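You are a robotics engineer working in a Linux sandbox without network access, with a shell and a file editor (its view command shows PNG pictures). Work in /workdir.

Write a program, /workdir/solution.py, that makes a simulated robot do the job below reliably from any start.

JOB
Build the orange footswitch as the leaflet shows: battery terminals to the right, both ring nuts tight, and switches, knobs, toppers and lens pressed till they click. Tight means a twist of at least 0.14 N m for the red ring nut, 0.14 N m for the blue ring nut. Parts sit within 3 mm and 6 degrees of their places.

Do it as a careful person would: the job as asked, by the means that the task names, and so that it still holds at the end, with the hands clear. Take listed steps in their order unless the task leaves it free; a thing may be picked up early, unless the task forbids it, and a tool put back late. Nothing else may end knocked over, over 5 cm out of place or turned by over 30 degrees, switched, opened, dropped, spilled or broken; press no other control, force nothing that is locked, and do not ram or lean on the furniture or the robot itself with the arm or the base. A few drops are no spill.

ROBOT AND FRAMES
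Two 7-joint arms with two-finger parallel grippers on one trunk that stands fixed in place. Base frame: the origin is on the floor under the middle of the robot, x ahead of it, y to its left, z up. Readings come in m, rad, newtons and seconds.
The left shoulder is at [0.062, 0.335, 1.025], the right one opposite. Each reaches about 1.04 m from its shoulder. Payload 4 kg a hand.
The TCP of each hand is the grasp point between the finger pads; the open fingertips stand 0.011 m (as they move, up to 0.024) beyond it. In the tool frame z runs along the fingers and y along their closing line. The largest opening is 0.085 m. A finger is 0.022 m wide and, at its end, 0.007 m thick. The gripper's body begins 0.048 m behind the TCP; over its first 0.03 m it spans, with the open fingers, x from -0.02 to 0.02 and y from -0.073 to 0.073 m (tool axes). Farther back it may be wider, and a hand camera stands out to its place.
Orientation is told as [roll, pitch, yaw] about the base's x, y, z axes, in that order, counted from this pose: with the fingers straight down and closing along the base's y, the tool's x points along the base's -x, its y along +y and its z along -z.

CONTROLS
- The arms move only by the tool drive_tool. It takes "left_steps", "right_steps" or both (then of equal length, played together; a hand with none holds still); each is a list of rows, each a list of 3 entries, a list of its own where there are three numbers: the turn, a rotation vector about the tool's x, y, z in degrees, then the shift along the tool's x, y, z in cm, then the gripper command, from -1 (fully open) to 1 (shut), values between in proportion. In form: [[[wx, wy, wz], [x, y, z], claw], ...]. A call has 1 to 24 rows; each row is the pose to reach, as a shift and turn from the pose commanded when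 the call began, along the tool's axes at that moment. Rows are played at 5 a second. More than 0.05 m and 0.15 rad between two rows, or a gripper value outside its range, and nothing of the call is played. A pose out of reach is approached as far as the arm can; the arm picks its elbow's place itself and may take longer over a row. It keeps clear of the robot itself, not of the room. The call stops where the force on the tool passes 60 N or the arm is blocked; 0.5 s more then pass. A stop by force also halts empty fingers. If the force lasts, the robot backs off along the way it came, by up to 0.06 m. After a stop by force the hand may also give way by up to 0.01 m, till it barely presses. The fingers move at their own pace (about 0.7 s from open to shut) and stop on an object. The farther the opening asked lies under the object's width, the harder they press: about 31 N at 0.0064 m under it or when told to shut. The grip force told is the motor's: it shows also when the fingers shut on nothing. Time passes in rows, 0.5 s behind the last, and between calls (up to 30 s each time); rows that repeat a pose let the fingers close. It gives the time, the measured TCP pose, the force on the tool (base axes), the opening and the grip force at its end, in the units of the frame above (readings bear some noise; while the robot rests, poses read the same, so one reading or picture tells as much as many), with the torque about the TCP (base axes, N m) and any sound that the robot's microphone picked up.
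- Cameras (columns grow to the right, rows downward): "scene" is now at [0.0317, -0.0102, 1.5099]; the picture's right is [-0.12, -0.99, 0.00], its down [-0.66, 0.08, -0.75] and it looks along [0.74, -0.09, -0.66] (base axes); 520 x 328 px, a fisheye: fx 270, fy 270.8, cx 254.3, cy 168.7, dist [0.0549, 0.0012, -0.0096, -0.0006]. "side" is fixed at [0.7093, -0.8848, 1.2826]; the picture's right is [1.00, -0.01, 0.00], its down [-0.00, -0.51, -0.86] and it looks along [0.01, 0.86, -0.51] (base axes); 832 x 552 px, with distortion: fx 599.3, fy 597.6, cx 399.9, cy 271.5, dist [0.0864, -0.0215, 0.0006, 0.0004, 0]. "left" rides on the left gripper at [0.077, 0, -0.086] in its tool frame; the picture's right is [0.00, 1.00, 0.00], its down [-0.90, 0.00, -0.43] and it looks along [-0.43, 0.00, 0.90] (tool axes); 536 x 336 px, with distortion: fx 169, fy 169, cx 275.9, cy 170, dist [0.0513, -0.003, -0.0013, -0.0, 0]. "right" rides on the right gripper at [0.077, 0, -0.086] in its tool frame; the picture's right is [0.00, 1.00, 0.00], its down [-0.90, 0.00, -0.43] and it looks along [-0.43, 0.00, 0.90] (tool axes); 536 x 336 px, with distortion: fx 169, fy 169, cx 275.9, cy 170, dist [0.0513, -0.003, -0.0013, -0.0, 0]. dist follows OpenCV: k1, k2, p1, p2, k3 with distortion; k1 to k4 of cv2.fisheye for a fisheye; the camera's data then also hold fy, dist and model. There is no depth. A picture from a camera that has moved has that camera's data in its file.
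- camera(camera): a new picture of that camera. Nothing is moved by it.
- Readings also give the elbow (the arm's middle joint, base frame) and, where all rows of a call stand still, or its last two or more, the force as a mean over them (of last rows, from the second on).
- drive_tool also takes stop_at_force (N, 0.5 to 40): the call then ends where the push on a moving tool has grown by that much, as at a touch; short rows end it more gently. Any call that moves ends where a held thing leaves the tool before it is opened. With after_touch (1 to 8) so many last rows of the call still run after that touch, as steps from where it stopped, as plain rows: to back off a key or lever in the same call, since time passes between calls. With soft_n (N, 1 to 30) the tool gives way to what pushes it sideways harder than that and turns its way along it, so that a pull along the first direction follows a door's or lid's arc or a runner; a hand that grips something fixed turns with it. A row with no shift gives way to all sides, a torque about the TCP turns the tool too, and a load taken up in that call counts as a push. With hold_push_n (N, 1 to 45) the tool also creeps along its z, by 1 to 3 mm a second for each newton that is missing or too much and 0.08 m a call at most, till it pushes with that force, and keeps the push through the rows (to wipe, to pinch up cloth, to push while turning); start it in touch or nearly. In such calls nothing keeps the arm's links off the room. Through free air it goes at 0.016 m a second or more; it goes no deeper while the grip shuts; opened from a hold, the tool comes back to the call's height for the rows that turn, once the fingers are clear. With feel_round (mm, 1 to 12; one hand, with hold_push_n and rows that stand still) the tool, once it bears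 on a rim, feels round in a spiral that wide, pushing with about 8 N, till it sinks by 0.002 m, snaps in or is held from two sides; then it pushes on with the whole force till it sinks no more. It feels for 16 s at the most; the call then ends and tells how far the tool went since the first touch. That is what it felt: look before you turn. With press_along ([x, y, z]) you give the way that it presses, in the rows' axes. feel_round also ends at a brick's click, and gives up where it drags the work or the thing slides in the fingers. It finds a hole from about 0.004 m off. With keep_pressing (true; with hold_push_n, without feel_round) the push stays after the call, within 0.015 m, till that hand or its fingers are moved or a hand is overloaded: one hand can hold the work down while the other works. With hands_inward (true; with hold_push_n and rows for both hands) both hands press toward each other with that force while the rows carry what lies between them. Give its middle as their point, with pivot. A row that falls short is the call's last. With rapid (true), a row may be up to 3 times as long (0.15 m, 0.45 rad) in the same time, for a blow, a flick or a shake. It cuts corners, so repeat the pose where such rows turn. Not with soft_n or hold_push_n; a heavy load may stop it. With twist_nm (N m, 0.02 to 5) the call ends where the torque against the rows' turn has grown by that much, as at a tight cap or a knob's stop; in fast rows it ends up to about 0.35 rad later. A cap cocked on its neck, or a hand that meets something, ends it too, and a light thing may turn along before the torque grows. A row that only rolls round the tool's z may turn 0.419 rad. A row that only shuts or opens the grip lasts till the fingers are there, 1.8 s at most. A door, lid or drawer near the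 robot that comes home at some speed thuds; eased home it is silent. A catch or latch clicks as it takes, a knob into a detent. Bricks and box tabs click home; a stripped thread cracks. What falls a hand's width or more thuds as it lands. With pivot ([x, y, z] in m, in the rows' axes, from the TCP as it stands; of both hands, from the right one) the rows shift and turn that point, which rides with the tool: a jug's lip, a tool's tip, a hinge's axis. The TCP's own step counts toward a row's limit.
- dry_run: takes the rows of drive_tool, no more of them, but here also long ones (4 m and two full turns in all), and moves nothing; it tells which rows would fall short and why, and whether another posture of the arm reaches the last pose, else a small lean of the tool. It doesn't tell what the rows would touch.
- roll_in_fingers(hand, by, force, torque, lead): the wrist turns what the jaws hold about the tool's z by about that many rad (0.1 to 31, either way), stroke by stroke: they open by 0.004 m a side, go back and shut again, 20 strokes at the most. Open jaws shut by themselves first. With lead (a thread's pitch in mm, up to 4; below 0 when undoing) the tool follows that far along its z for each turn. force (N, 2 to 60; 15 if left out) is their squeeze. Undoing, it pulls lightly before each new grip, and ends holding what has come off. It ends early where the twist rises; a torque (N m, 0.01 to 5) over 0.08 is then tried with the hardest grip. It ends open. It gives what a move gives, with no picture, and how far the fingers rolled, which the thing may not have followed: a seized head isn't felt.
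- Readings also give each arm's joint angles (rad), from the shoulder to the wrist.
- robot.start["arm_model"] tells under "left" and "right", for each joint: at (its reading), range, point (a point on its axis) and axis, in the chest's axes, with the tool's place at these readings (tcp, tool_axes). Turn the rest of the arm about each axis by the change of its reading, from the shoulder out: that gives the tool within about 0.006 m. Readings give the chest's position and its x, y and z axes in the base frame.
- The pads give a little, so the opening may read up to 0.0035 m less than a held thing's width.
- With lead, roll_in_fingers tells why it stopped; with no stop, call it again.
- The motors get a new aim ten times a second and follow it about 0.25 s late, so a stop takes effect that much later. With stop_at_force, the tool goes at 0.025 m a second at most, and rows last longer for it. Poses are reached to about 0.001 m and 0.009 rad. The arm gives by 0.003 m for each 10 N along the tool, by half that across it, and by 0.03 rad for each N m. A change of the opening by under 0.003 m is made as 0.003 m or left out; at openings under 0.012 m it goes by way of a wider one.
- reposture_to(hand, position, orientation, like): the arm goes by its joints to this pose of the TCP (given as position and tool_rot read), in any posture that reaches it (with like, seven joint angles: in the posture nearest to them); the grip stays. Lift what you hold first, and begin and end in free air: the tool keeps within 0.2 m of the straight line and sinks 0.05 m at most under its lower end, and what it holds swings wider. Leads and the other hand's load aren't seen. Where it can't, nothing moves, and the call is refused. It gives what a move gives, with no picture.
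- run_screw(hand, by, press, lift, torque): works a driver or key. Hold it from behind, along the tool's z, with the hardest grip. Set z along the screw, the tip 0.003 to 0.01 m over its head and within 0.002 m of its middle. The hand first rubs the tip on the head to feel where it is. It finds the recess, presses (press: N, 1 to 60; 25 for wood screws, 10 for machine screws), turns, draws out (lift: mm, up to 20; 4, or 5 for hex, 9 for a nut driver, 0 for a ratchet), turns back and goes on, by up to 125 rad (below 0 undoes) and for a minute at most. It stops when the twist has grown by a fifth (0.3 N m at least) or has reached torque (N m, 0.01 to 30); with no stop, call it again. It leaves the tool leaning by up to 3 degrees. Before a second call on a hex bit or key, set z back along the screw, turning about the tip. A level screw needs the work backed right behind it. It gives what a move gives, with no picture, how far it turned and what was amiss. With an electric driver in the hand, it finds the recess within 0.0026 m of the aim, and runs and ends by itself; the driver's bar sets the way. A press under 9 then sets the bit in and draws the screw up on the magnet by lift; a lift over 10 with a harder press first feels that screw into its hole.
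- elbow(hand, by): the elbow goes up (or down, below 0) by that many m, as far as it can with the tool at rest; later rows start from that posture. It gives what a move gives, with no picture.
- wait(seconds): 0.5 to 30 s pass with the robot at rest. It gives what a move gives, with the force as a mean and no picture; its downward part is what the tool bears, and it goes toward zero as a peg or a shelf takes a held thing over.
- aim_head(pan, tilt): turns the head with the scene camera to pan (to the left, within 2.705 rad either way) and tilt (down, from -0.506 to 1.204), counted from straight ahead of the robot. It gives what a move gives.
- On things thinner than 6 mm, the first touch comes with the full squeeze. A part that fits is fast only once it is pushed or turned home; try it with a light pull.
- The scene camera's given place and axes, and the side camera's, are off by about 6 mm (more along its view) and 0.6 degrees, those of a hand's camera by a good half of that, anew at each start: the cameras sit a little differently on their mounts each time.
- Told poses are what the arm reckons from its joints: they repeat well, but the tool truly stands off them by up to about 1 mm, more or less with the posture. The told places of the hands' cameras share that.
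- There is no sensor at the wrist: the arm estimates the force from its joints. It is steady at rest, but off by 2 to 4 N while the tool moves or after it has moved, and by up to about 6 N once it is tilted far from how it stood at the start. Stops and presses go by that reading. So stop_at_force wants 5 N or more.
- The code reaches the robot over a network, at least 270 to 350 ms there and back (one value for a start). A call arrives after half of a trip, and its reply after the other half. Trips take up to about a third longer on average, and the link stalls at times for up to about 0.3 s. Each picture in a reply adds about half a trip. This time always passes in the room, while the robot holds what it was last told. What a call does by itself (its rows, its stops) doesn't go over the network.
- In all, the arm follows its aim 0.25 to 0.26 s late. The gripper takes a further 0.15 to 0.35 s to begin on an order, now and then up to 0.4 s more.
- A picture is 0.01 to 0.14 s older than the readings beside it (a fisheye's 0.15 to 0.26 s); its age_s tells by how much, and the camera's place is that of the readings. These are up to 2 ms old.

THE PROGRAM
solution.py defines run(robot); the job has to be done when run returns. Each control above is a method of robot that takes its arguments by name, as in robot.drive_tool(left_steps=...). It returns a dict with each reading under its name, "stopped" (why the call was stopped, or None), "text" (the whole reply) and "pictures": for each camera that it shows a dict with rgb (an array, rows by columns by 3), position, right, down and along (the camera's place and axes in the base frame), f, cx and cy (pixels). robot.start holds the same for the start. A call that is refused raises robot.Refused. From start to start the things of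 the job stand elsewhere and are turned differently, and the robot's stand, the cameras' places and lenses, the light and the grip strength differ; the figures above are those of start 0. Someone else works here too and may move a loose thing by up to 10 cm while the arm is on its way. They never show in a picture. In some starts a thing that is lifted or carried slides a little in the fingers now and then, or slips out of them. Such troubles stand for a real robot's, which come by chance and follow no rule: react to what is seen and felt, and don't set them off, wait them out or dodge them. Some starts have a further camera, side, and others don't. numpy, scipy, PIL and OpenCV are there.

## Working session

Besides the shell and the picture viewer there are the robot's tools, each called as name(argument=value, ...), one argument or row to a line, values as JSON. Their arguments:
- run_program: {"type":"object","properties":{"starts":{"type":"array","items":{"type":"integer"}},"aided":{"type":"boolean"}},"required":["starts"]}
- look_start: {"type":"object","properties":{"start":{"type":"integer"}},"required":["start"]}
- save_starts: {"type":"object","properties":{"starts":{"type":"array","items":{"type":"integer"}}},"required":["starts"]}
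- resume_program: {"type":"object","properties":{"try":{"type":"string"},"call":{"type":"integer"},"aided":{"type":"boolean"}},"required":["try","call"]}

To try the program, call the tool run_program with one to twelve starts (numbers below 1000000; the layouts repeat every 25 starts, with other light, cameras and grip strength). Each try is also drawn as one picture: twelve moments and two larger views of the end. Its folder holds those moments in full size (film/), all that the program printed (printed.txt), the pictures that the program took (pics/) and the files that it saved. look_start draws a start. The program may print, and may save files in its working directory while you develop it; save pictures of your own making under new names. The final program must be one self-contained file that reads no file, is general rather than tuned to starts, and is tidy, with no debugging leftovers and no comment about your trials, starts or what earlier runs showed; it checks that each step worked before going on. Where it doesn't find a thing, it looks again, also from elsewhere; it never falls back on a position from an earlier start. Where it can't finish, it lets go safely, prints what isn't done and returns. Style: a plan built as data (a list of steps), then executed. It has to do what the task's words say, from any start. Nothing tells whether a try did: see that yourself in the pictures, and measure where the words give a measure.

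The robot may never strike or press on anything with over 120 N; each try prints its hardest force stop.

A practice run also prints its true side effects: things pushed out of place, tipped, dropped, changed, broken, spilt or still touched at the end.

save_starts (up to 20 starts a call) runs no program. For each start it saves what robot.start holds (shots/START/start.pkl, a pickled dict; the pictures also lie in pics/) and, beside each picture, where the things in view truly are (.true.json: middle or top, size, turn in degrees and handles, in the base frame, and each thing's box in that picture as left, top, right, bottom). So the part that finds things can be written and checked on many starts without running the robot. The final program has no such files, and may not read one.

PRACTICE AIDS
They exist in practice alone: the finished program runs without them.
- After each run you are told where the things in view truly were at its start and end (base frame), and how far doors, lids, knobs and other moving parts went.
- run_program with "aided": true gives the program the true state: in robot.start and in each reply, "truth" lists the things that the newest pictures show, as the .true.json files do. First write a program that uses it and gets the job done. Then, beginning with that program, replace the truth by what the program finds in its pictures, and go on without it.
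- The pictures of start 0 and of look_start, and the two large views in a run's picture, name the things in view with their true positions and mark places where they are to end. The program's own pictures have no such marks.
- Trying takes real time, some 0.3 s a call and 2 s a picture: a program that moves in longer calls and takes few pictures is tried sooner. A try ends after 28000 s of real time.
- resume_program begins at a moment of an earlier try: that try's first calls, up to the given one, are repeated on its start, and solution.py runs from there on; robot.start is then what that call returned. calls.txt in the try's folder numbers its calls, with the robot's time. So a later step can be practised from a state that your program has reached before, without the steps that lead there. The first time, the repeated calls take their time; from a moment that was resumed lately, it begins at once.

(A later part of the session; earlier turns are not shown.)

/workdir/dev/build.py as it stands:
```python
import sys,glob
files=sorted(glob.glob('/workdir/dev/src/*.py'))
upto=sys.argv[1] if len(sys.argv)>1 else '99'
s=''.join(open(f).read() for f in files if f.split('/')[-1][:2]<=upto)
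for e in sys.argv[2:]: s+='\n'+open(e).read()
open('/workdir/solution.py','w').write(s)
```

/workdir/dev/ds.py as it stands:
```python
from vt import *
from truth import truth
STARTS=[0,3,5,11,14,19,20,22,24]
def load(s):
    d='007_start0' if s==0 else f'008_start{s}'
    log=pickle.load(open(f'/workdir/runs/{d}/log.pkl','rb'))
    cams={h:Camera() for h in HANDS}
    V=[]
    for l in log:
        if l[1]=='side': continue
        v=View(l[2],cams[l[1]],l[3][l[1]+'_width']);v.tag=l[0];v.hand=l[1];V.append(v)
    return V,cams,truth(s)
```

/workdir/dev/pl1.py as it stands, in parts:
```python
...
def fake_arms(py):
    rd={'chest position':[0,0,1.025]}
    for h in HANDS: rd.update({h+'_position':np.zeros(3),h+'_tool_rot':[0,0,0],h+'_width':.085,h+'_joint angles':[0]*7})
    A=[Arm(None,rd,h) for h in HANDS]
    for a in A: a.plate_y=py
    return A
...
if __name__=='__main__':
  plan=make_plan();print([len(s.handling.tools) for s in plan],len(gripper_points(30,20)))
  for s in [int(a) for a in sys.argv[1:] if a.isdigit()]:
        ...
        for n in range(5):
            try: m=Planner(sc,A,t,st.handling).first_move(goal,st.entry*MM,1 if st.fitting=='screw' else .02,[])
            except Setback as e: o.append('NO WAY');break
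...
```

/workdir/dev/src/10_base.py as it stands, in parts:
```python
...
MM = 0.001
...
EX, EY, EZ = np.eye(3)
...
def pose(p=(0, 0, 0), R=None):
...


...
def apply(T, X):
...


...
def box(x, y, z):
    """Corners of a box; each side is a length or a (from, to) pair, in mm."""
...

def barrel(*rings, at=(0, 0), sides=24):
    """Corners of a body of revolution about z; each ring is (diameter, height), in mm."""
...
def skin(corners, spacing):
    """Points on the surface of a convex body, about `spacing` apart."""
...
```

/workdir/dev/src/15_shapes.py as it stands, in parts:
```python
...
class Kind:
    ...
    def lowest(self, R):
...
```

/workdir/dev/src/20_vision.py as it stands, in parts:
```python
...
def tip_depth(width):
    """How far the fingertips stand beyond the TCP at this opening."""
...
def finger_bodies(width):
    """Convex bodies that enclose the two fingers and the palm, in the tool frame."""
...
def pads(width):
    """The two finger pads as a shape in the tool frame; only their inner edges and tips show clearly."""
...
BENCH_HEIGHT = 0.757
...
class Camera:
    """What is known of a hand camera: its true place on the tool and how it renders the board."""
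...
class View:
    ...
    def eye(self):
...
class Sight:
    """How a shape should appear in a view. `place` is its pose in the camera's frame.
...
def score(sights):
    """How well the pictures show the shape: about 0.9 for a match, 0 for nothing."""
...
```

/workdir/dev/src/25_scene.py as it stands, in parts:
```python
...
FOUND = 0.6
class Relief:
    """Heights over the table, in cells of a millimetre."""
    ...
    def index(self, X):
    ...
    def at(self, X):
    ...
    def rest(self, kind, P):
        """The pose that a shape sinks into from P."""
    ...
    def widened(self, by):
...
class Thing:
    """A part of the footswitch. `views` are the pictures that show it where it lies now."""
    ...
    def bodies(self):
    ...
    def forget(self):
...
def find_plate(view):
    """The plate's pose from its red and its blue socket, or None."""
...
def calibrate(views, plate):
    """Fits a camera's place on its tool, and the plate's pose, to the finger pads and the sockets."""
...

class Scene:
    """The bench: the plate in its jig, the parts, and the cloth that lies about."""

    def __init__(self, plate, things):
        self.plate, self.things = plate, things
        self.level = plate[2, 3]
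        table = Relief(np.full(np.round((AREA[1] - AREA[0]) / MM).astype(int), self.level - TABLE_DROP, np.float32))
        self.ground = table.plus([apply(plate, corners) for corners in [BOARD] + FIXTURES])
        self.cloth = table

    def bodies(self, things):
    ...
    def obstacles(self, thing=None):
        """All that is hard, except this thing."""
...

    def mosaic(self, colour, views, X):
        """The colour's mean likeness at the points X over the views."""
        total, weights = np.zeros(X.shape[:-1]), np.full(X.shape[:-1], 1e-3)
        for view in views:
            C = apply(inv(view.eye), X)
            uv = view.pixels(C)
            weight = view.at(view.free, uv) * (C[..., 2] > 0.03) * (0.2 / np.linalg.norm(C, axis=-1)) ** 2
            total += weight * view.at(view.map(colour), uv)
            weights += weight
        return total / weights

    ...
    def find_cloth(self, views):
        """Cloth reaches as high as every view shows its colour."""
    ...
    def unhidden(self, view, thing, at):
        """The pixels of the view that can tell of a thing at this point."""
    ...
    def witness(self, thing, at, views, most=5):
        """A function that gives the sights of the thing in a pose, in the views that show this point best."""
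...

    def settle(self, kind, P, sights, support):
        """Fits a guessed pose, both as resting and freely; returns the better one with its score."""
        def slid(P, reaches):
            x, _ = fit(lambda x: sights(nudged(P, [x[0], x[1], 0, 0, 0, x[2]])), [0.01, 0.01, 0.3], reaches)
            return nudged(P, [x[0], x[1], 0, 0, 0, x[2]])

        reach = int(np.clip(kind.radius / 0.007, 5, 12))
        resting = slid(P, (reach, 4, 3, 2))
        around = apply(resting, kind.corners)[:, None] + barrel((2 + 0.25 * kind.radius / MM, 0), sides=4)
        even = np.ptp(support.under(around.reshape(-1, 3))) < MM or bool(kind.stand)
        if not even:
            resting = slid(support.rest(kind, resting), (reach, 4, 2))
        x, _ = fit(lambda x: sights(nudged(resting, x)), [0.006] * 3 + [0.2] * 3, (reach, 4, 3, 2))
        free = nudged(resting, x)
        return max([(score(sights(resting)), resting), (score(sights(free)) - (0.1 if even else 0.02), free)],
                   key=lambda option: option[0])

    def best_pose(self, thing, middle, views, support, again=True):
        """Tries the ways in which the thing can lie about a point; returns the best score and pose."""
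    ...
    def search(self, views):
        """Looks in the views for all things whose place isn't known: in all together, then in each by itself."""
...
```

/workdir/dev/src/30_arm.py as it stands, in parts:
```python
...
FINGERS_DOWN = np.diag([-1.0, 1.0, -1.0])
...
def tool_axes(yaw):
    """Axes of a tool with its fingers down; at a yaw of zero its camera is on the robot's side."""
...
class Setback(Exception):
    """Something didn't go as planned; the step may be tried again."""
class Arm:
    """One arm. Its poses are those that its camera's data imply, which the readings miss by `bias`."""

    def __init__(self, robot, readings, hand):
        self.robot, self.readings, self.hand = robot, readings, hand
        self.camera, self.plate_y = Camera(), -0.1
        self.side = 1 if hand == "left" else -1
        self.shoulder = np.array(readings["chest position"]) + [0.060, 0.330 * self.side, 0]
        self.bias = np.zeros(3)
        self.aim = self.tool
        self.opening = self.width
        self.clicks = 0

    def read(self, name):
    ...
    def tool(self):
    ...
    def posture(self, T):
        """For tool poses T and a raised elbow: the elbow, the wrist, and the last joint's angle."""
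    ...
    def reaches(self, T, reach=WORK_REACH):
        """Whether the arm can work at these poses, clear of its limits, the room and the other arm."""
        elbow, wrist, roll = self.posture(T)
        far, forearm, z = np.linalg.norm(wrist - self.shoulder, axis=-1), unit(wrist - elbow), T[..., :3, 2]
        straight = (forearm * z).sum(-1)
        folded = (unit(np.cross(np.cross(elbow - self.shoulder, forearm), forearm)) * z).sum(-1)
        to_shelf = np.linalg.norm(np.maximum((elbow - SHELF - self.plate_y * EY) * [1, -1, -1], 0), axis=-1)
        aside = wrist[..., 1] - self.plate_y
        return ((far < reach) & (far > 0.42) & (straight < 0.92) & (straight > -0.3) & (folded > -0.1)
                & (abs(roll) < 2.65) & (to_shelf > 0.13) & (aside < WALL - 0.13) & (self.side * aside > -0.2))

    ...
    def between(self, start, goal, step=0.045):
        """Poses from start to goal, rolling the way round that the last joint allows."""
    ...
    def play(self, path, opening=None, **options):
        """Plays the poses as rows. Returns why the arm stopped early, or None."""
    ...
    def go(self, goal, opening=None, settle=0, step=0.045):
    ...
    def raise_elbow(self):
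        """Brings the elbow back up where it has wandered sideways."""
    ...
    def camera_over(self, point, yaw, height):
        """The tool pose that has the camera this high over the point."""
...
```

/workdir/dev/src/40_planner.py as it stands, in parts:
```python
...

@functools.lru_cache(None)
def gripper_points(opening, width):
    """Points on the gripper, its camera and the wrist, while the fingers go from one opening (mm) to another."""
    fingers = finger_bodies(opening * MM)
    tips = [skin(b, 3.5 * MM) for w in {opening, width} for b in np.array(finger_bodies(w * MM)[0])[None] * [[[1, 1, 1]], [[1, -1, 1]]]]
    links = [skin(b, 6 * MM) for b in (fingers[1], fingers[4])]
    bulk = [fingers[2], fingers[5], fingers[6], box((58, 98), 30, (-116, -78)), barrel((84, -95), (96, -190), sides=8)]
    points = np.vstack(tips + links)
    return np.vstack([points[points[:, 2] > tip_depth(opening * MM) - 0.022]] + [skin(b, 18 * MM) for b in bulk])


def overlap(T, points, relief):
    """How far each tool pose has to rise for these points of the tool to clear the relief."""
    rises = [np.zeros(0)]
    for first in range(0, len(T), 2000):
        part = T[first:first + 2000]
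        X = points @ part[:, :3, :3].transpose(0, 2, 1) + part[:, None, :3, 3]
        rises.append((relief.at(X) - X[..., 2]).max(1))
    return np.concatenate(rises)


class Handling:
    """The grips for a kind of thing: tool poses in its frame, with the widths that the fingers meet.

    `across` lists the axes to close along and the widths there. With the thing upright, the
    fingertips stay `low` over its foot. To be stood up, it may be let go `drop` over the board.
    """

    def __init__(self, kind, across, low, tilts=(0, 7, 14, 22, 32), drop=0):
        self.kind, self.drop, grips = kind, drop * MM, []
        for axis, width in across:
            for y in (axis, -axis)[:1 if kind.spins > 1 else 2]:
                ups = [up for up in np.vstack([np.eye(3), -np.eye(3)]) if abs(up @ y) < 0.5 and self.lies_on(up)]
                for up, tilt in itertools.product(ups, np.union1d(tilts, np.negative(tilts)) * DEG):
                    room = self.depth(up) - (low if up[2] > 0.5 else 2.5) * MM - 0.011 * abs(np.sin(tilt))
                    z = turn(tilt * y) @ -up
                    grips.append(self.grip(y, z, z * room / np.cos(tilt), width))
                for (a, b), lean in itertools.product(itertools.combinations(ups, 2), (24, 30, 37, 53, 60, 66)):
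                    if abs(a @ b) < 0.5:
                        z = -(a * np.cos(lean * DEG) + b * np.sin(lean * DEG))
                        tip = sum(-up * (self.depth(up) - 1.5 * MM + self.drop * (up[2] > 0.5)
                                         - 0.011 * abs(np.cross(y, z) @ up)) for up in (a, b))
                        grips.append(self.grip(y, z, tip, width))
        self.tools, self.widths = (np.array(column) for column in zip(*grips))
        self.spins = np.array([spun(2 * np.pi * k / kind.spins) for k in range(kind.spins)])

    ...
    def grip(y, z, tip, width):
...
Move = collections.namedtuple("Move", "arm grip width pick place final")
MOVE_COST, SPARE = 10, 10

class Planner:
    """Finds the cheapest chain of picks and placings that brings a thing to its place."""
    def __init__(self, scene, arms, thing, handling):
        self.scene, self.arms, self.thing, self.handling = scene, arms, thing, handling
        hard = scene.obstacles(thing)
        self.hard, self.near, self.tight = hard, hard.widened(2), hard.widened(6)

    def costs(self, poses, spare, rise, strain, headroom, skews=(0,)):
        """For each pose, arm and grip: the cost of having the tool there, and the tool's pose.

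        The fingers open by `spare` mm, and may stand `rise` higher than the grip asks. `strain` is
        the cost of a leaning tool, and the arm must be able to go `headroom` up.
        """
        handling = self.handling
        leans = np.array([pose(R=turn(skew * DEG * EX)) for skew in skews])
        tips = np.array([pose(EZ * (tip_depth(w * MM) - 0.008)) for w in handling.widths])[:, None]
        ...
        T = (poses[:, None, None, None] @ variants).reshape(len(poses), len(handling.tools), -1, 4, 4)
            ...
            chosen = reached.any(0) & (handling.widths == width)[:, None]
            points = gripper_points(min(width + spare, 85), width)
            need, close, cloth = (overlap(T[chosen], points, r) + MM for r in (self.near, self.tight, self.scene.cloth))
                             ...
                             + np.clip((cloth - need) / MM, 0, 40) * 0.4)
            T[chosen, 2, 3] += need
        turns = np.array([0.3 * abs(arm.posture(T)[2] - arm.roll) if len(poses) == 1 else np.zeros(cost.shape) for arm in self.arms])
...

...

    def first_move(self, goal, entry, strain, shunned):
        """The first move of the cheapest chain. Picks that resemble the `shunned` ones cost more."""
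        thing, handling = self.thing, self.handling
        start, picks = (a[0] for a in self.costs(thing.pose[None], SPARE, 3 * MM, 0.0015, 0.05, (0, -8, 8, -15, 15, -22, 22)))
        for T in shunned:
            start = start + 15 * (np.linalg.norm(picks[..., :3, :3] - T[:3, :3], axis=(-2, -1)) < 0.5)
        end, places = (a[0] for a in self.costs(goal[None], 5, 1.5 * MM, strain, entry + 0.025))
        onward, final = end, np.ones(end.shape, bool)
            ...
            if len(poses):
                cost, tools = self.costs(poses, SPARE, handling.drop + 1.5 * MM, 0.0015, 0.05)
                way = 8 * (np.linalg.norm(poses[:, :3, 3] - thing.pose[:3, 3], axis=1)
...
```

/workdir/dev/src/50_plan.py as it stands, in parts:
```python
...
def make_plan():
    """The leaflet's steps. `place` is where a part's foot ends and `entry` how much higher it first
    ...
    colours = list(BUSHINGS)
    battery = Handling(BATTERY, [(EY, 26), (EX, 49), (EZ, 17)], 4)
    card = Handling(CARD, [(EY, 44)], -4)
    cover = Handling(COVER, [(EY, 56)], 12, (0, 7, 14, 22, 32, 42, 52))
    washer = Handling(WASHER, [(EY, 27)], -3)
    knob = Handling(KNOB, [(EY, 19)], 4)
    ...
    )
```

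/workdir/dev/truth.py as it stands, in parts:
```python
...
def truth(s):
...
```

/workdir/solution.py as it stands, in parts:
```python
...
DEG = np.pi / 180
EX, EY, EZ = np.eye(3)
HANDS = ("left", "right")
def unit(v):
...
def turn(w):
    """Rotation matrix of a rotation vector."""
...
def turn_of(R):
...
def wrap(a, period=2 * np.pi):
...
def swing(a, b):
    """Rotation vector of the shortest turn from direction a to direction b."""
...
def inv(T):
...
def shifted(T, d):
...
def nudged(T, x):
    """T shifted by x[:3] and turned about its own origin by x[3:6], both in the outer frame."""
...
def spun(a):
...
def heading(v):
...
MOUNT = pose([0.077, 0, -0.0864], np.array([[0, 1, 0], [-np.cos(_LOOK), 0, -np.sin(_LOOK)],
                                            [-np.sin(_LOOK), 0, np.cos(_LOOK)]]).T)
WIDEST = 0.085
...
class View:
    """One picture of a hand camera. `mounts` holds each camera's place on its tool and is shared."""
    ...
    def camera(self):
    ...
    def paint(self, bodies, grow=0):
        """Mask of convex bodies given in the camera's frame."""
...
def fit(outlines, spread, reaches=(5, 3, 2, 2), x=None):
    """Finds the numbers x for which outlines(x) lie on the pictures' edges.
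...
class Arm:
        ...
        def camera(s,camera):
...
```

```bash
cd /workdir/dev; python3 - <<'E'
import re
p='src/40_planner.py';s=open(p).read()
old=s[s.index("@functools.lru_cache(None)\ndef gripper_points"):s.index("def overlap(")]
new='''@functools.lru_cache(None)
def gripper_points(*openings):
    """Points on the gripper, its camera and the wrist, with the fingers at these openings (mm)."""
    points = []
    for opening in openings:
        tip, link, knuckle, *others = finger_bodies(opening * MM)
        near = np.vstack([skin(tip, 3.5 * MM), skin(link, 6 * MM)])
        points.append(near[near[:, 2] > tip_depth(opening * MM) - 0.022])
    points = np.vstack(points + [skin(knuckle, 18 * MM)])
    bulk = [others[-1], box((58, 98), 30, (-116, -78)), barrel((84, -95), (96, -190), sides=8)]
    return np.vstack([points, points * [1, -1, 1]] + [skin(b, 18 * MM) for b in bulk])


'''
s=s.replace(old,new)
s=s.replace('''        self.hard, self.near, self.tight = hard, hard.widened(2), hard.widened(6)
''','''        self.hard, self.near = hard, hard.widened(3)
''')
s=s.replace('''    def costs(self, poses, spare, rise, strain, headroom, skews=(0,)):''','''    def costs(self, poses, rise, strain, headroom, skews=(0,)):''')
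s=s.replace('''        The fingers open by `spare` mm, and may stand `rise` higher than the grip asks. `strain` is
        the cost of a leaning tool, and the arm must be able to go `headroom` up.
''','''        The tool may stand `rise` higher than the grip asks. `strain` is the cost of leaning it,
        and the arm must be able to go `headroom` up from there.
''')
old=s[s.index("            points = gripper_points(min(width + spare"):s.index("            T[chosen, 2, 3] += need")]
new='''            snug, wide = (gripper_points(width, width + spare) for spare in (SPARES[-1], SPARES[0]))
            need = np.maximum(overlap(T[chosen], snug, self.hard) + 0.5 * MM, 0)
            close, cloth = ((overlap(T[chosen], wide, r) + 0.5 * MM - need) / MM for r in (self.near, self.scene.cloth))
            cost[chosen] += np.where(need > rise, np.inf, need / MM) + np.clip(close, 0, 6) + 0.4 * np.clip(cloth, 0, 40)
'''
s=s.replace(old,new)
s=s.replace("MOVE_COST, SPARE = 10, 10","MOVE_COST, SPARES = 10, (12, 8, 5)")
s=s.replace("thing.pose[None], SPARE, 3 * MM","thing.pose[None], 3 * MM").replace("goal[None], 5, 1.5 * MM,","goal[None], handling.slack,").replace("self.costs(poses, SPARE, handling.drop","self.costs(poses, handling.drop")
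s=s.replace('''    fingertips stay `low` over its foot. To be stood up, it may be let go `drop` over the board.
''','''    fingertips stay `low` over its foot. It may be let go `slack` over its seat, and `drop` over
    the board when it is stood up.
''')
s=s.replace("tilts=(0, 7, 14, 22, 32), drop=0):\n        self.kind, self.drop, grips = kind, drop * MM, []","tilts=(0, 7, 14, 22, 32), slack=1.5, drop=0):\n        self.kind, self.slack, self.drop, grips = kind, slack * MM, drop * MM, []")
open(p,'w').write(s)
p='src/50_plan.py';s=open(p).read()
s=s.replace("(EZ, 17)], 4)","(EZ, 17)], 4, slack=7)").replace("[(EY, 27)], -3)","[(EY, 27)], -3, slack=6)")
open(p,'w').write(s)
E
sed -i 's/len(gripper_points(30,20))/len(gripper_points(20,30))/' pl1.py; python3 pl1.py 0 v; python3 pl1.py $(seq 1 12) > p1.txt & python3 pl1.py $(seq 13 24) >p2.txt; wait; cat p1.txt p2.txt
```

```text
[276, 39, 39, 18, 52, 9, 9, 39, 39, 60, 60, 60, 60, 60, 39] 888
   battery l (0.77,0.31) 103/10/-4>(0.62,0.05) 90/-14/0 | r (0.62,0.06) 270/0/0>(0.70,-0.10) 270/0/0
   red switch l (0.72,0.26) 180/7/0>(0.69,-0.03) 180/7/0
   blue switch l (0.61,0.27) 32/-30/0>(0.60,0.12) 90/60/0 | r (0.60,0.10) 180/0/0>(0.70,-0.17) 180/0/0
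   card r (0.68,0.11) 270/7/8>(0.70,-0.10) 270/7/0
   cover l (0.81,0.08) 179/14/0>(0.60,-0.06) 270/14/0 | r (0.60,-0.06) 270/0/0>(0.70,-0.10) 270/0/0
   washer r (0.78,-0.29) 180/7/0>(0.69,-0.03) 210/7/0
   washer r (0.78,-0.37) 180/7/0>(0.69,-0.17) 195/7/0
   red ring nut r (0.74,-0.34) 177/0/0>(0.70,-0.03) 210/0/0
   blue ring nut r (0.72,-0.39) 181/0/0>(0.70,-0.17) 195/0/0
   knob r (0.79,-0.46) 165/7/0>(0.70,-0.07) 225/7/0
   knob r (0.76,-0.44) 175/7/0>(0.70,-0.10) 285/7/0
   knob r (0.67,-0.44) 167/0/0>(0.70,-0.13) 255/0/0
   red topper r (0.67,-0.23) 268/0/0>(0.70,-0.03) 210/0/0
   blue topper r (0.62,-0.38) 180/0/0>(0.70,-0.17) 195/0/0
   lens r (0.53,-0.42) 173/0/0>(0.68,-0.10) 195/0/0
0 3
[276, 39, 39, 18, 52, 9, 9, 39, 39, 60, 60, 60, 60, 60, 39] 888
1 6 battery:lr red switch:lr cover:rr lens:rr
2 4 red switch:ll
3 4 red switch:ll blue switch:lr red ring nut:rl
4 4 red switch:lr blue switch:lr
5 4 blue switch:lr
6 5 red switch:ll cover:NO WAY red ring nut:rl
7 4 battery:lr red switch:ll red ring nut:rl
8 4 blue switch:lr cover:rr red ring nut:rl
9 4 red switch:ll blue switch:lr red ring nut:rl
10 4 battery:lr red switch:lr blue switch:lr cover:rr
11 8 blue switch:lr cover:ll red ring nut:rl red topper:rl
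12 5 red switch:ll blue switch:lr cover:lr red ring nut:rl
[276, 39, 39, 18, 52, 9, 9, 39, 39, 60, 60, 60, 60, 60, 39] 888
13 5 battery:lr blue switch:lr cover:lr red ring nut:rl
14 6 red switch:lr blue switch:lr cover:lr knob:rr
15 4 battery:lr red switch:lr blue switch:lr cover:lr
16 4 blue switch:lr red ring nut:rl
17 4 blue switch:lr cover:lr red ring nut:rl
18 4 red switch:ll blue switch:lr cover:rr red ring nut:rl
19 4 blue switch:lr cover:NO WAY red ring nut:rl
20 13 battery:llr red switch:ll blue switch:lr cover:lr red ring nut:rl red topper:rl
21 3 red switch:NO WAY red ring nut:rl
22 10 red switch:ll blue switch:lr cover:lr red ring nut:rl blue topper:rr lens:rr
23 4 red switch:ll blue switch:lr
24 5 red switch:ll blue switch:lr cover:lr red ring nut:rl
```

```bash
cd /workdir/dev; python3 - <<'E'
p='src/40_planner.py';s=open(p).read()
s=s.replace('''        start, picks = (a[0] for a in self.costs(thing.pose[None], 3 * MM, 0.0015, 0.05, (0, -8, 8, -15, 15, -22, 22)))
''','''        rise = max(0.3 * np.ptp(apply(thing.pose, thing.kind.pieces[0].corners)[:, 2]), 3 * MM)
        start, picks = (a[0] for a in self.costs(thing.pose[None], rise, 0.0015, 0.05, SKEWS))
''')
s=s.replace("MOVE_COST, SPARES = 10, (12, 8, 5)","MOVE_COST, SPARES, SKEWS = 10, (12, 8, 5), (0, -8, 8, -15, 15, -22, 22)")
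s=s.replace("def first_move(self, goal, entry, strain, shunned):","def first_move(self, goal, entry, shunned):").replace("handling.slack, strain, entry","handling.slack, 0.02, entry")
open(p,'w').write(s)
E
sed -i "s/,1 if st.fitting=='screw' else .02,\[\]/,[]/" pl1.py; python3 pl1.py 6 19 21 2 v | grep -E "switch|cover|^[0-9]"; python3 -c "
from ds import *
for t in truth(21): print(t['name'],t['centre'],t['yaw'],t['tilt'],t['foot_top_z']) if t['centre'][1]>0 else 0
"
```

```text
   red switch l (0.77,0.36) 129/1/3>(0.62,0.24) 248/-22/0 | l (0.61,0.21) 247/68/0>(0.70,0.03) 270/-22/0
   blue switch l (0.57,0.28) 264/68/0>(0.70,-0.11) 270/-22/0
   cover NO WAY
6 5
   red switch l (0.64,0.34) 274/55/-14>(0.70,0.02) 270/-7/0
   blue switch l (0.58,0.33) 248/-24/0>(0.60,0.17) 90/66/0 | r (0.60,0.15) 180/0/0>(0.70,-0.12) 180/0/0
   cover l (0.86,0.15) 90/14/-15>(0.70,-0.05) 90/14/0
19 3
   red switch l (0.71,0.38) 350/-32/-15>(0.76,0.25) 112/58/0 | l (0.77,0.23) 202/0/0>(0.70,0.02) 180/0/0
   blue switch r (0.58,0.32) 277/66/0>(0.70,-0.13) 90/-24/0
   cover r (0.60,0.07) 267/0/0>(0.70,-0.05) 270/0/0
21 3
   red switch l (0.75,0.34) 163/0/0>(0.77,0.26) 45/0/0 | l (0.75,0.24) 225/68/0>(0.70,-0.02) 270/-22/0
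   blue switch r (0.58,0.27) 299/68/8>(0.70,-0.16) 270/-22/0
   cover r (0.88,-0.10) 85/-14/-22>(0.70,-0.10) 270/-14/0
2 4
blue stomp switch [0.583, 0.32, 0.767] 7.0 90 [0.757, 0.778]
circuit card [0.681, 0.16, 0.781] -90.0 0 [0.765, 0.797]
green battery [0.815, 0.34, 0.765] 25.0 0 [0.757, 0.774]
orange cover [0.6, 0.075, 0.776] -93.0 0 [0.757, 0.796]
red stomp switch [0.71, 0.373, 0.755] 80.0 90 [0.745, 0.766]
```

```bash
cd /workdir/dev; python3 - <<'E'
p='src/40_planner.py';s=open(p).read()
s=s.replace("(0, -8, 8, -15, 15, -22, 22)","(0, -7, 7, -14, 14, -21, 21, -27, 27)")
open(p,'w').write(s)
p='src/25_scene.py';s=open(p).read()
old=s[s.index("    def settle(self, kind, P, sights, support):"):s.index("        reach = int(np.clip(kind.radius / 0.007")]
s=s.replace(old,'''    def settle(self, kind, P, sights, support):
        """Fits a guessed pose, both as resting and freely; returns the better one with its score."""
''')
s=s.replace("resting = slid(P, (reach, 4, 3, 2))","resting = slide(P, sights, (reach, 4, 3, 2))").replace("resting = slid(support.rest(kind, resting), (reach, 4, 2))","resting = slide(support.rest(kind, resting), sights, (reach, 4, 2))")
s=s.replace('''class Scene:
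''','''def slide(P, sights, reaches=(6, 4, 3, 2)):
    """Fits a pose to its sights by sliding and turning it on the level."""
    def moved(x):
        return nudged(P, [x[0], x[1], 0, 0, 0, x[2]])

    return moved(fit(lambda x: sights(moved(x)), [0.01, 0.01, 0.3], reaches)[0])


class Scene:
''')
s=s.replace('''    def mosaic(self''','''    def clutter(self, thing=None):
        """All that a moving arm keeps well clear of."""
        return Relief(np.maximum(self.obstacles(thing).cells, self.cloth.cells)).widened(12)

    def mosaic(self''')
open(p,'w').write(s)
p='src/30_arm.py';s=open(p).read()
s=s.replace('''        self.camera, self.plate_y = Camera(), -0.1
''','''        self.camera, self.plate = Camera(), pose([0.7, -0.1, BENCH_HEIGHT])
        self.load, self.held, self.parked = None, None, False
''')
s=s.replace("self.plate_y * EY","self.plate[1, 3] * EY").replace("- self.plate_y","- self.plate[1, 3]")
s=s.replace('''    """One arm. Its poses are those that its camera's data imply, which the readings miss by `bias`."""
''','''    """One arm. Its poses are those that its camera's data imply, which the readings miss by `bias`.

    `plate` is where this arm sees the plate; `load` is the thing in its fingers, at `held` in the tool frame.
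    """
''')
open(p,'w').write(s)
E
sed -i 's/a.plate_y=py/a.plate=pose([.696,py,.757])/' pl1.py
cat > src/60_builder.py <<'E'


# ------------------------------------------------------------------ looking and getting about

class Bench:
    """Both arms at the bench: how they move over it and what they see on it."""

    def __init__(self, robot, things):
        readings = dict(robot.start)
        self.arms = [Arm(robot, readings, hand) for hand in HANDS]
        self.things, self.scene = things, None

    def get_ready(self):
        """Brings the hands over the bench, finds the plate, calibrates the cameras and surveys the parts."""
        for arm in self.arms:
            arm.go(pose([0.64, np.clip(arm.aim[1, 3], -0.35, 0.15), 0.95], arm.aim[:3, :3]))
        for arm in self.arms:
            arm.go(pose([0.66, arm.side * 0.27, 0.91], tool_axes(np.pi)))
            arm.raise_elbow()
        plate = self.seek_plate()
        views = []
        for arm in self.arms:
            arm.plate = plate
        for arm in self.arms[::-1]:
            seen = self.view_plate(arm) + self.view_side(arm)
            arm.camera.mount, arm.plate, share = calibrate(seen, plate)
            if DEBUG: print("calib", arm.hand, share, arm.plate[:3, 3], np.degrees(heading(arm.plate[:3, 0])))
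            if share < 0.4:
                raise Setback(f"the {arm.hand} camera doesn't show the plate clearly")
            arm.go(self.parking(arm))
            arm.parked = True
            views += seen
        left, right = (arm.plate for arm in self.arms)
        self.scene = Scene(pose((left + right)[:3, 3] / 2, turn(heading((left + right)[:3, 0]) * EZ)), self.things)
        self.scene.find_cloth(views)
        self.scene.search(views)

    def seek_plate(self):
        for arm, x, aside in itertools.product(self.arms[::-1], (0.74, 0.62), (0.08, 0.28)):
            arm.go(arm.camera_over(np.array([x, arm.side * aside, BENCH_HEIGHT]), np.pi, 0.22), settle=1)
            plate = find_plate(arm.look())
            if plate is not None:
                return plate
        raise Setback("the plate isn't to be seen")

    def view_plate(self, arm):
        views, outward = [], np.pi - arm.side * np.pi / 2
        for x, aside, yaw, opening in ((0, 0.05, -outward, 0.05), (0.025, 0, np.pi, 0.025), (0, 0.03, outward, WIDEST)):
            arm.go(arm.camera_over(arm.plate[:3, 3] + [x, arm.side * aside, 0], yaw, 0.175), opening, settle=2)
            views.append(arm.look())
        return views

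    def view_side(self, arm):
        """Pictures of the arm's half of the bench."""
        views = []
        for x, aside in ((0.065, 0.12), (-0.075, 0.21), (0.065, 0.30), (-0.055, 0.39)):
            goal = arm.camera_over(arm.plate[:3, 3] + [x, arm.side * aside, 0], np.pi - arm.side * np.pi / 2, 0.205)
            if self.scene:
                self.travel(arm, goal, WIDEST)
            else:
                arm.go(goal, WIDEST, settle=1)
            views.append(arm.look())
        return views

    def parking(self, arm):
        return pose(arm.plate[:3, 3] + [-0.015, arm.side * 0.4, 0.135], tool_axes(np.pi))

    def park(self, arm):
        if not arm.parked:
            self.fly(arm, self.parking(arm))
            arm.parked = True

    def travel(self, arm, goal, opening=None):
        """Takes the arm to a pose, once the other one is out of the way."""
        for other in self.arms:
            if other is not arm:
                self.park(other)
        arm.parked = False
        self.fly(arm, goal, opening)

    def fly(self, arm, goal, opening=None):
        """Goes up, over all that is on the bench, and down to the goal, swinging out no farther than needed."""
        points, step = gripper_points(40, 85), 0.045
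        if arm.load:
            points, step = np.vstack([points, apply(arm.held, arm.load.kind.skin[::5])]), 0.03
        farthest = max(0.88, *(apply(T, points)[:, 0].max() for T in (arm.aim, goal)))

        def across(height):
            a, b = (shifted(T, max(height - T[2, 3], 0) * EZ) for T in (arm.aim, goal))
            return [shifted(T, min(farthest - apply(T, points)[:, 0].max(), 0) * EX) for T in [a] + arm.between(a, b, step)]

        path = across(0)
        dense = np.array([shifted(a, f * (b - a)[:3, 3]) for a, b in zip(path, path[1:]) for f in (0, 0.33, 0.67)] + [goal])
        rise = overlap(dense, points, self.scene.clutter(arm.load)) + 0.012
        if rise.max() > 0:
            path = across((dense[:, 2, 3] + rise)[rise > 0].max())
            path = arm.between(arm.aim, path[0], step) + path + path[-1:] + arm.between(path[-1], goal, step)
        arm.move(path, opening, settle=2)
        arm.raise_elbow()

    def vantage(self, arm, point, earlier):
        """A tool pose that shows the point from close by: from above, or else than the earlier views do."""
        axes = np.array([turn(-lean * DEG * EY) @ tool_axes(yaw * DEG) for lean in (0, 20, 40) for yaw in range(0, 360, 15)])
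        rays = np.array([MOUNT[:3, :3] @ [0, np.sin(a), np.cos(a)] for a in np.radians([-25, -10, 7])])
        options = [(pose(point - R @ (MOUNT[:3, 3] + far * ray), R), R @ ray, far)
                   for R, ray, far in itertools.product(axes, rays, (0.135, 0.15, 0.17, 0.2, 0.24, 0.3))]
        T, ray, far = (np.array(column) for column in zip(*options))
        clutter, line = self.scene.clutter(), point - ray[:, None] * np.arange(0.04, 0.13, 0.01)[:, None]
        cost = far / 0.01 + 0.5 * abs(arm.posture(T)[2] - arm.roll) + 3 * (1 + T[:, 2, 2])
        cost += 10 * (self.scene.cloth.at(line) > line[..., 2]).any(1) + (1 + ray[:, 2]) * (5 if earlier else 25)
        for view in earlier:
            cost += 12 * np.clip(1 - np.arccos(np.clip(ray @ unit(point - view.eye[:3, 3]), -1, 1)) / 0.9, 0, 1)
        fits = arm.reaches(T) & (ray[:, 2] < -0.55)
        fits[fits] = overlap(T[fits], gripper_points(85), clutter) < -0.012
        if not fits.any():
            raise Setback(f"the {arm.hand} hand can't get a view of {point.round(2)}")
        return T[np.where(fits, cost, np.inf).argmin()]

    def nearest_arm(self, point):
        return self.arms[0] if point[1] > self.scene.plate[1, 3] else self.arms[1]

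    def view_point(self, arm, point, earlier=()):
        self.travel(arm, self.vantage(arm, point, earlier), WIDEST)
        return arm.look()

    def survey(self):
        """Looks over the whole bench anew, for all parts that are still loose."""
        views = []
        for arm in sorted(self.arms, key=lambda arm: arm.parked):
            views += [self.view_point(arm, arm.plate[:3, 3] + [0, arm.side * 0.05, 0.04])] + self.view_side(arm)
        for thing in self.things:
            if not thing.mounted:
                thing.forget()
        self.scene.search(views)

    def examine(self, thing, arm=None):
        """Looks closely at where the thing was, from three sides if it lies oddly. Returns whether it is there."""
        scene, kind, point = self.scene, thing.kind, thing.pose[:3, 3]
        arm, support, views = arm or self.nearest_arm(point), scene.support(thing), []
        while len(views) < 3:
            views.append(self.view_point(arm, point, views))
            there = score(scene.witness(thing, point, views[:1])(slide(thing.pose, scene.witness(thing, point, views[:1]))))
            value, P = scene.best_pose(thing, point, views + thing.views * (there > 0.45 and len(views) < 3), support)
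            if DEBUG: print("examine", thing.name, len(views), round(there, 2), round(value, 2), P is not None and brief(P))
            if value < (FOUND if len(views) == 3 else 0.3):
                thing.forget()
                scene.search(views)
                return False
            point = P[:3, 3]
            if value > 0.78 and abs(P[2, :3]).max() > 0.998 and P[2, 2] > -0.1 and kind.radius > 0.01:
                break
        thing.pose, thing.views = P, views + thing.views * (there > 0.45 and len(views) < 3)
        return True

    def locate(self, thing, arm=None):
        """Makes sure where the thing lies now."""
        for _ in range(3):
            if thing.pose is None:
                self.survey()
            if thing.pose is not None and self.examine(thing, arm):
                return
            arm = None
        raise Setback(f"the {thing.name} isn't to be found")


# ------------------------------------------------------------------ handling the parts

def approach(T):
    """The way in and out for open fingers: upward, but along the pads."""
    return unit(EZ - T[2, 1] * T[:3, 1])


class Builder(Bench):
    """Carries out the steps of the plan."""

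    def reach_down(self, arm, goal, force, step):
        """Moves until the goal is reached or something is touched. Returns by how much the tool stays over the goal."""
        arm.play(arm.between(arm.aim, goal, step), stop_at_force=force)
        return arm.tool[2, 3] - goal[2, 3]

    def opening_for(self, thing, P, T):
        """How far to open the fingers round the thing at P, and the tool pose T raised as that asks for."""
        x, y, z = apply(inv(T) @ P, thing.kind.skin).T
        girth = 2 * abs(y[(abs(x) < 0.014) & (z < 0.026)]).max()
        hard = self.scene.obstacles(thing)
        openings = [min(round(girth / MM + spare), 85) for spare in SPARES]
        near = [overlap(T[None], gripper_points(opening), hard.widened(2))[0] for opening in openings]
        opening = openings[np.argmin(np.maximum(near, 0) - np.array(SPARES) * 0.1 * MM)]
        return opening * MM, shifted(T, np.clip(overlap(T[None], gripper_points(opening), hard)[0], 0, 3 * MM) * approach(T))

    def pick(self, thing, move):
        """Takes the thing, unless a last look shows that it isn't as expected. Returns whether it did."""
        arm, scene = move.arm, self.scene
        opening, T = self.opening_for(thing, thing.pose, move.pick)
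        top = apply(thing.pose, thing.kind.corners)[:, 2].max()
        hover = top + 0.012 - apply(T, finger_bodies(opening)[0])[:, 2].min()
        self.travel(arm, shifted(T, max(hover, 0.025) * approach(T)), max(opening, 0.045))
        view = arm.look()
        point = thing.pose[:3, 3]
        P = slide(thing.pose, scene.witness(thing, point, [view] + [v for v in thing.views if v.camera is arm.camera], 2))
        value = score(scene.witness(thing, point, [view])(P))
        if DEBUG: print("hover", round(value, 2), brief(P), ((P - thing.pose)[:3, 3] / MM).round(1))
        if value < 0.5 or np.linalg.norm(P[:3, 3] - point) > 5 * MM:
            thing.views = []
            return False
        shift = P @ inv(thing.pose) if thing.kind.spins < 24 or abs(P[2, 2]) < 0.9 else pose(P[:3, 3] - point)
        thing.pose, T = shift @ thing.pose, shift @ T
        arm.go(shifted(T, max(hover - 0.006, 0.012) * approach(T)), opening, settle=2)
        short = self.reach_down(arm, T, 10, 5 * MM)
        if short > 3 * MM:
            raise Setback(f"the fingers met something over the {thing.name}")
        T = arm.tool
        if abs(arm.grip(0) / MM - move.width + 1) > 4.5:
            raise Setback(f"the fingers didn't close on the {thing.name} as they should")
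        held = inv(T) @ thing.pose
        held = pose(held[:3, 3], turn(swing(held[:3, :3] @ self.closing_axis(thing.kind, held), EY)) @ held[:3, :3])
        arm.load, arm.held, arm.girth = thing, shifted(held, -held[1, 3] * EY), arm.width
        thing.forget()
        arm.go(shifted(arm.aim, 0.02 * approach(T)), step=0.01)
        return True

    @staticmethod
    def closing_axis(kind, held):
        """The direction in the thing along which the pads press, which they turn onto their closing line."""
        y = held[1, :3]
        return unit(y * [1, 1, 0]) if kind.spins == 24 else np.round(y / abs(y).max() * 0.51)

    def see_load(self, arm):
        """Finds how the thing sits in the fingers now; returns the view."""
        thing, view = arm.load, arm.look()
        free, back = self.scene.unhidden(view, thing, apply(view.tool, arm.held[:3, 3])), inv(arm.camera.mount)

        def sights(held):
            return [Sight(view, thing.kind, back @ held, free)]

        x, _ = fit(lambda x: sights(nudged(arm.held, x)), [3 * MM, 0.5 * MM, 4 * MM, 0.01, 0.1, 0.01], (8, 5, 3, 2, 2))
        value = score(sights(nudged(arm.held, x)))
        ray, spread = unit(arm.held[:3, 3] - arm.camera.mount[:3, 3]), np.array([1.0, 1.0, 2.0])
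        raw = x.copy()
        x[:3] -= ray * (x[:3] @ (ray / spread ** 2)) / (ray @ (ray / spread ** 2) + 1 / 3 ** 2)
        if DEBUG: print("in hand", round(score(sights(arm.held)), 2), round(value, 2), (raw[:3] / MM).round(1), (x[:3] / MM).round(1), np.degrees(x[3:]).round(1), round(arm.width / MM, 1)); NOTE("held", view, thing, nudged(arm.held, raw), free)
        if arm.width < arm.girth - 4 * MM or value < 0.4:
            raise Setback(f"the {thing.name} slipped")
        arm.held = nudged(arm.held, x)
        return view

    def see_plate(self, arm, view):
        """The plate's pose as this view shows it, by the sockets or by the cover."""
        cover = [t for t in self.things if t.mounted and t.kind is COVER]
        kind, place = (COVER, inv(self.scene.plate) @ cover[0].pose) if cover else (PLATE, np.eye(4))
        front = [apply(view.tool @ arm.held, p.corners) for p in arm.load.kind.pieces] if arm.load else []
        front += self.scene.bodies(t for t in self.things if t.mounted and (t.pose[2, 3] > self.scene.level + 0.04 or not cover))
        free = view.free & ~view.paint(front, inv(view.eye), 1)
        P = slide(arm.plate @ place, lambda P: [Sight(view, kind, inv(view.eye) @ P, free)], (4, 3, 2)) @ inv(place)
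        if DEBUG: print("plate", ((inv(arm.plate) @ P)[:3, 3] / MM).round(1), round(np.degrees(heading((inv(arm.plate) @ P)[:3, 0])), 2)); NOTE("plate", view, kind, P @ place, free)
        return P

    def tool_for(self, arm, goal, near):
        """The tool pose nearest to `near` that has the held thing at the goal."""
        T, spins = goal @ inv(arm.held), arm.load.kind.spins
        spin = turn_of(goal[:3, :3].T @ near[:3, :3] @ T[:3, :3].T @ goal[:3, :3])[2]
        return goal @ spun(spin - wrap(spin, 2 * np.pi / spins) * (spins < 24)) @ inv(arm.held)

    def let_go(self, arm):
        """Opens the fingers a little and draws them out. The thing is taken to lie where it was held."""
        thing, P = arm.load, arm.tool @ arm.held
        opening, _ = self.opening_for(thing, P, arm.tool)
        arm.grip(opening)
        arm.load, thing.pose = None, P
        top = apply(P, thing.kind.corners)[:, 2].max()
        arm.go(shifted(arm.aim, max(top + 0.008 - apply(arm.aim, finger_bodies(opening)[0])[:, 2].min(), 0.01) * approach(arm.aim)), step=0.012)

    def put_down(self, move):
        """Stands the held thing on the board, to be taken anew."""
        arm, thing = move.arm, move.arm.load
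        goal = move.place @ inv(move.grip)
        self.travel(arm, shifted(self.tool_for(arm, goal, move.place), 0.025 * EZ))
        self.see_load(arm)
        T = self.tool_for(arm, goal, move.place)
        self.reach_down(arm, shifted(T, -4 * MM * EZ), 6, 3 * MM)
        self.let_go(arm)
        thing.pose = shifted(thing.pose, (self.scene.level - thing.kind.lowest(thing.pose[:3, :3]) - thing.pose[2, 3]) * EZ)

    def bring(self, step, thing):
        """Gets the thing into a grip in which it can be mounted, and returns that move."""
        arm = None
        for _ in range(8):
            self.locate(thing, arm)
            planner = Planner(self.scene, self.arms, thing, step.handling)
            move = planner.first_move(self.seat(step, self.scene.plate), step.entry * MM, [])
            if DEBUG: print("move", move.arm.hand, brief(move.pick, True), brief(move.place, True), move.final)
            arm = move.arm
            if self.pick(thing, move):
                if move.final:
                    return move
                self.put_down(move)
        raise Setback(f"the {thing.name} couldn't be got into a good grip")

    @staticmethod
    def seat(step, plate):
        return plate @ pose(np.array(step.place) * MM + step.handling.kind.middle * EZ)

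    def mount(self, step, thing, move):
        arm = move.arm
        self.travel(arm, shifted(self.tool_for(arm, self.seat(step, arm.plate), move.place), (step.entry + 25) * MM * EZ))
        view = self.see_load(arm)
        goal = self.seat(step, self.see_plate(arm, view))
        T = self.tool_for(arm, goal, move.place)
        arm.go(shifted(T, (step.entry + 5) * MM * EZ), settle=1)

        def state(tag):
            if DEBUG: print(tag, ((inv(goal) @ arm.tool @ arm.held)[:3, 3] / MM).round(1), np.round(arm.read("contact_force"), 1), arm.clicks)
        state("above")
        gap = self.reach_down(arm, shifted(T, -8 * MM * EZ), 7, 2.5 * MM) - 8 * MM
        state("touch")
        down = (arm.tool[:3, :3].T @ -EZ).tolist()
        if step.fitting == "press":
            arm.play([arm.aim] * 8, hold_push_n=35, feel_round=3, press_along=down)
            arm.aim = arm.tool
            state("pressed")
        elif gap > step.handling.slack + 2 * MM:
            arm.play([arm.aim] * 8, hold_push_n=10, feel_round=3, press_along=down)
            arm.aim = arm.tool
            state("felt")
        self.let_go(arm)
        views = [self.view_point(arm, goal[:3, 3])]
        views.append(self.view_point(arm, goal[:3, 3], views))
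        sights = self.scene.witness(thing, goal[:3, 3], views)
        x, _ = fit(lambda x: sights(nudged(goal, x)), [0.006] * 3 + [0.1] * 3, (6, 4, 3, 2))
        if DEBUG: print("mounted", round(score(sights(goal)), 2), round(score(sights(nudged(goal, x))), 2), (x[:3] / MM).round(1), np.degrees(x[3:]).round(1))
        thing.pose, thing.mounted = self.seat(step, self.scene.plate), True

    def carry_out(self, step, thing):
        self.mount(step, thing, self.bring(step, thing))
E
cat > t_dev.py <<'E'


import pickle,time,traceback,os,zlib
DEBUG=True
np.set_printoptions(suppress=True,linewidth=200,precision=4)
_out=print
def print(*a,**k):
    _out(*a,**k,file=open('log.txt','a'))
def brief(P,tool=False):
    if tool:
        e=Rotation.from_matrix(P[:3,:3]@FINGERS_DOWN).as_euler('ZYX',degrees=True).round().astype(int)
        return f'({P[0,3]:.3f},{P[1,3]:.3f},{P[2,3]:.3f}) {e[0]%360}/{e[1]}/{e[2]}'
    return f'({P[0,3]:.4f},{P[1,3]:.4f},{P[2,3]:.4f}) up {P[2,:3].round(2)} yaw {np.degrees(heading(P[:3,0])):.0f}'
PICS=[]
def NOTE(tag,view,thing,P,free):
    pickle.dump((tag,view.n,getattr(thing,'name',None) or ('cover' if thing is COVER else 'plate'),P,np.packbits(free)),open('notes.pkl','ab'))
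_look=Arm.look
def look(self):
    v=_look(self);v.n=len(PICS)
    PICS.append((self.robot.last,self.hand,v.width,self.camera.mount,self.camera.board));pickle.dump(PICS[-1],open('views.pkl','ab'))
    print('  view',v.n,self.hand,brief(v.tool,True));return v
Arm.look=look
def stream(p):
    f=open(p,'rb');o=[]
    while True:
        try:o.append(pickle.load(f))
        except EOFError:return o
class Proxy:
    def __init__(s,r,n=0): s.r,s.n,s.start,s.Refused=r,n,r.start,r.Refused
    def __getattr__(s,name):
        def f(**k):
            rep=getattr(s.r,name)(**k);s.n+=1
            if name=='camera': s.last=rep['pictures'][k['camera']]
            o={a:(len(b) if 'steps' in a else np.round(b,3).tolist() if not isinstance(b,str) else b) for a,b in k.items()}
            _out(s.n,name,o,'\n   ',rep['text'].replace('\n',' | ') if name!='camera' else '',file=open('replies.txt','a'))
            if rep.get('stopped'): print('  call',s.n,'stopped:',rep['stopped'])
            return rep
        return f
def save(b,i,n):
    sc=b.scene
    pickle.dump(dict(n=n,arms=[dict(bias=a.bias,aim=a.aim,opening=a.opening,plate=a.plate,parked=a.parked,mount=a.camera.mount,board=a.camera.board,rd={k:v for k,v in a.readings.items() if k not in('pictures','truth')}) for a in b.arms],
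        plate=sc.plate,ground=zlib.compress(pickle.dumps(sc.ground.cells)),cloth=zlib.compress(pickle.dumps(sc.cloth.cells)),
        things=[(t.pose,t.mounted,[v.n for v in t.views]) for t in b.things]),open(f'state{i}.pkl','wb'))
def restore(b,folder,i,copy=True):
    d=pickle.load(open(f'{folder}/state{i}.pkl','rb'));pics=stream(f'{folder}/views.pkl')
    for a,s in zip(b.arms,d['arms']):
        a.bias,a.aim,a.opening,a.plate,a.parked,a.camera.mount,a.camera.board=[s[k] for k in('bias','aim','opening','plate','parked','mount','board')]
    b.scene=Scene(d['plate'],b.things);b.scene.ground=Relief(pickle.loads(zlib.decompress(d['ground'])));b.scene.cloth=Relief(pickle.loads(zlib.decompress(d['cloth'])))
    V={}
    for t,(P,m,vs) in zip(b.things,d['things']):
        for n in vs:
            if n not in V:
                p=pics[n];V[n]=View(p[0],b.arms[HANDS.index(p[1])].camera,p[2]);V[n].n=len(PICS);PICS.append(p)
                if copy: pickle.dump(p,open('views.pkl','ab'))
        t.pose,t.mounted,t.views=P,m,[V[n] for n in vs]
    return d
def run(robot):
    plan=make_plan();things=[Thing(s.part,s.handling.kind) for s in plan];R=Proxy(robot);first=0
    try:
        if RESUME:
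            folder,first='/workdir/runs/'+RESUME[0],RESUME[1]
            d=pickle.load(open(f'{folder}/state{first}.pkl','rb'));R.start={**d['arms'][0]['rd'],**robot.start};R.n=d['n']
            b=Builder(R,things);restore(b,folder,first)
        else:
            b=Builder(R,things);b.get_ready()
            for t in things: print(t.name,t.pose is not None and brief(t.pose))
        for i in range(first,UPTO):
            save(b,i,R.n);print('=====',i,plan[i].part,'call',R.n,'clock',b.arms[0].readings.get('clock'))
            b.carry_out(plan[i],things[i])
        save(b,UPTO,R.n);print('===== end call',R.n)
    except Exception:
        print(traceback.format_exc());_out(traceback.format_exc()[-400:])
E
cat > mk.sh <<'E'
#!/bin/bash
# mk.sh UPTO [folder step]
cd /workdir/dev; python3 build.py 89 t_dev.py
if [ -n "$2" ]; then echo "RESUME=('$2',$3)" >> ../solution.py; python3 -c "import pickle;print('call',pickle.load(open('/workdir/runs/$2/state$3.pkl','rb'))['n'])"; else echo "RESUME=None" >> ../solution.py; fi
echo "UPTO=$1" >> ../solution.py; python3 -m pyflakes ../solution.py 2>/dev/null | head; python3 -c "import ast;ast.parse(open('/workdir/solution.py').read())"
E
chmod +x mk.sh; ./mk.sh 5; python3 pl1.py 6; python3 -c "
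from ds import *
for t in truth(5): print(t['name'],t['centre'],t['yaw'],t['tilt'])
"
```

```text
[276, 39, 39, 18, 52, 9, 9, 39, 39, 60, 60, 60, 60, 60, 39] 888
6 3 red switch:ll cover:lr
blue ring nut [0.712, -0.319, 0.761] 158.0 0
blue stomp switch [0.617, 0.245, 0.767] 45.0 90
blue switch topper [0.581, -0.337, 0.763] 173.0 0
circuit card [0.681, 0.11, 0.781] -90.0 0
fluted knob [0.802, -0.422, 0.766] 119.0 0
fluted knob [0.741, -0.46, 0.766] -90.0 0
fluted knob [0.722, -0.412, 0.766] 19.0 0
footswitch plate [0.696, -0.1, 0.772] -90.0 0
green battery [0.786, 0.255, 0.765] -90.0 0
nylon washer [0.786, -0.29, 0.766] -90.0 0
nylon washer [0.786, -0.37, 0.766] -90.0 0
orange cover [0.608, 0.106, 0.776] -93.0 0
red ring nut [0.703, -0.268, 0.761] 169.0 0
red stomp switch [0.689, 0.3, 0.767] 90.0 90
red switch topper [0.55, -0.24, 0.763] -31.0 0
yellow lens [0.644, -0.43, 0.763] 44.0 0
```

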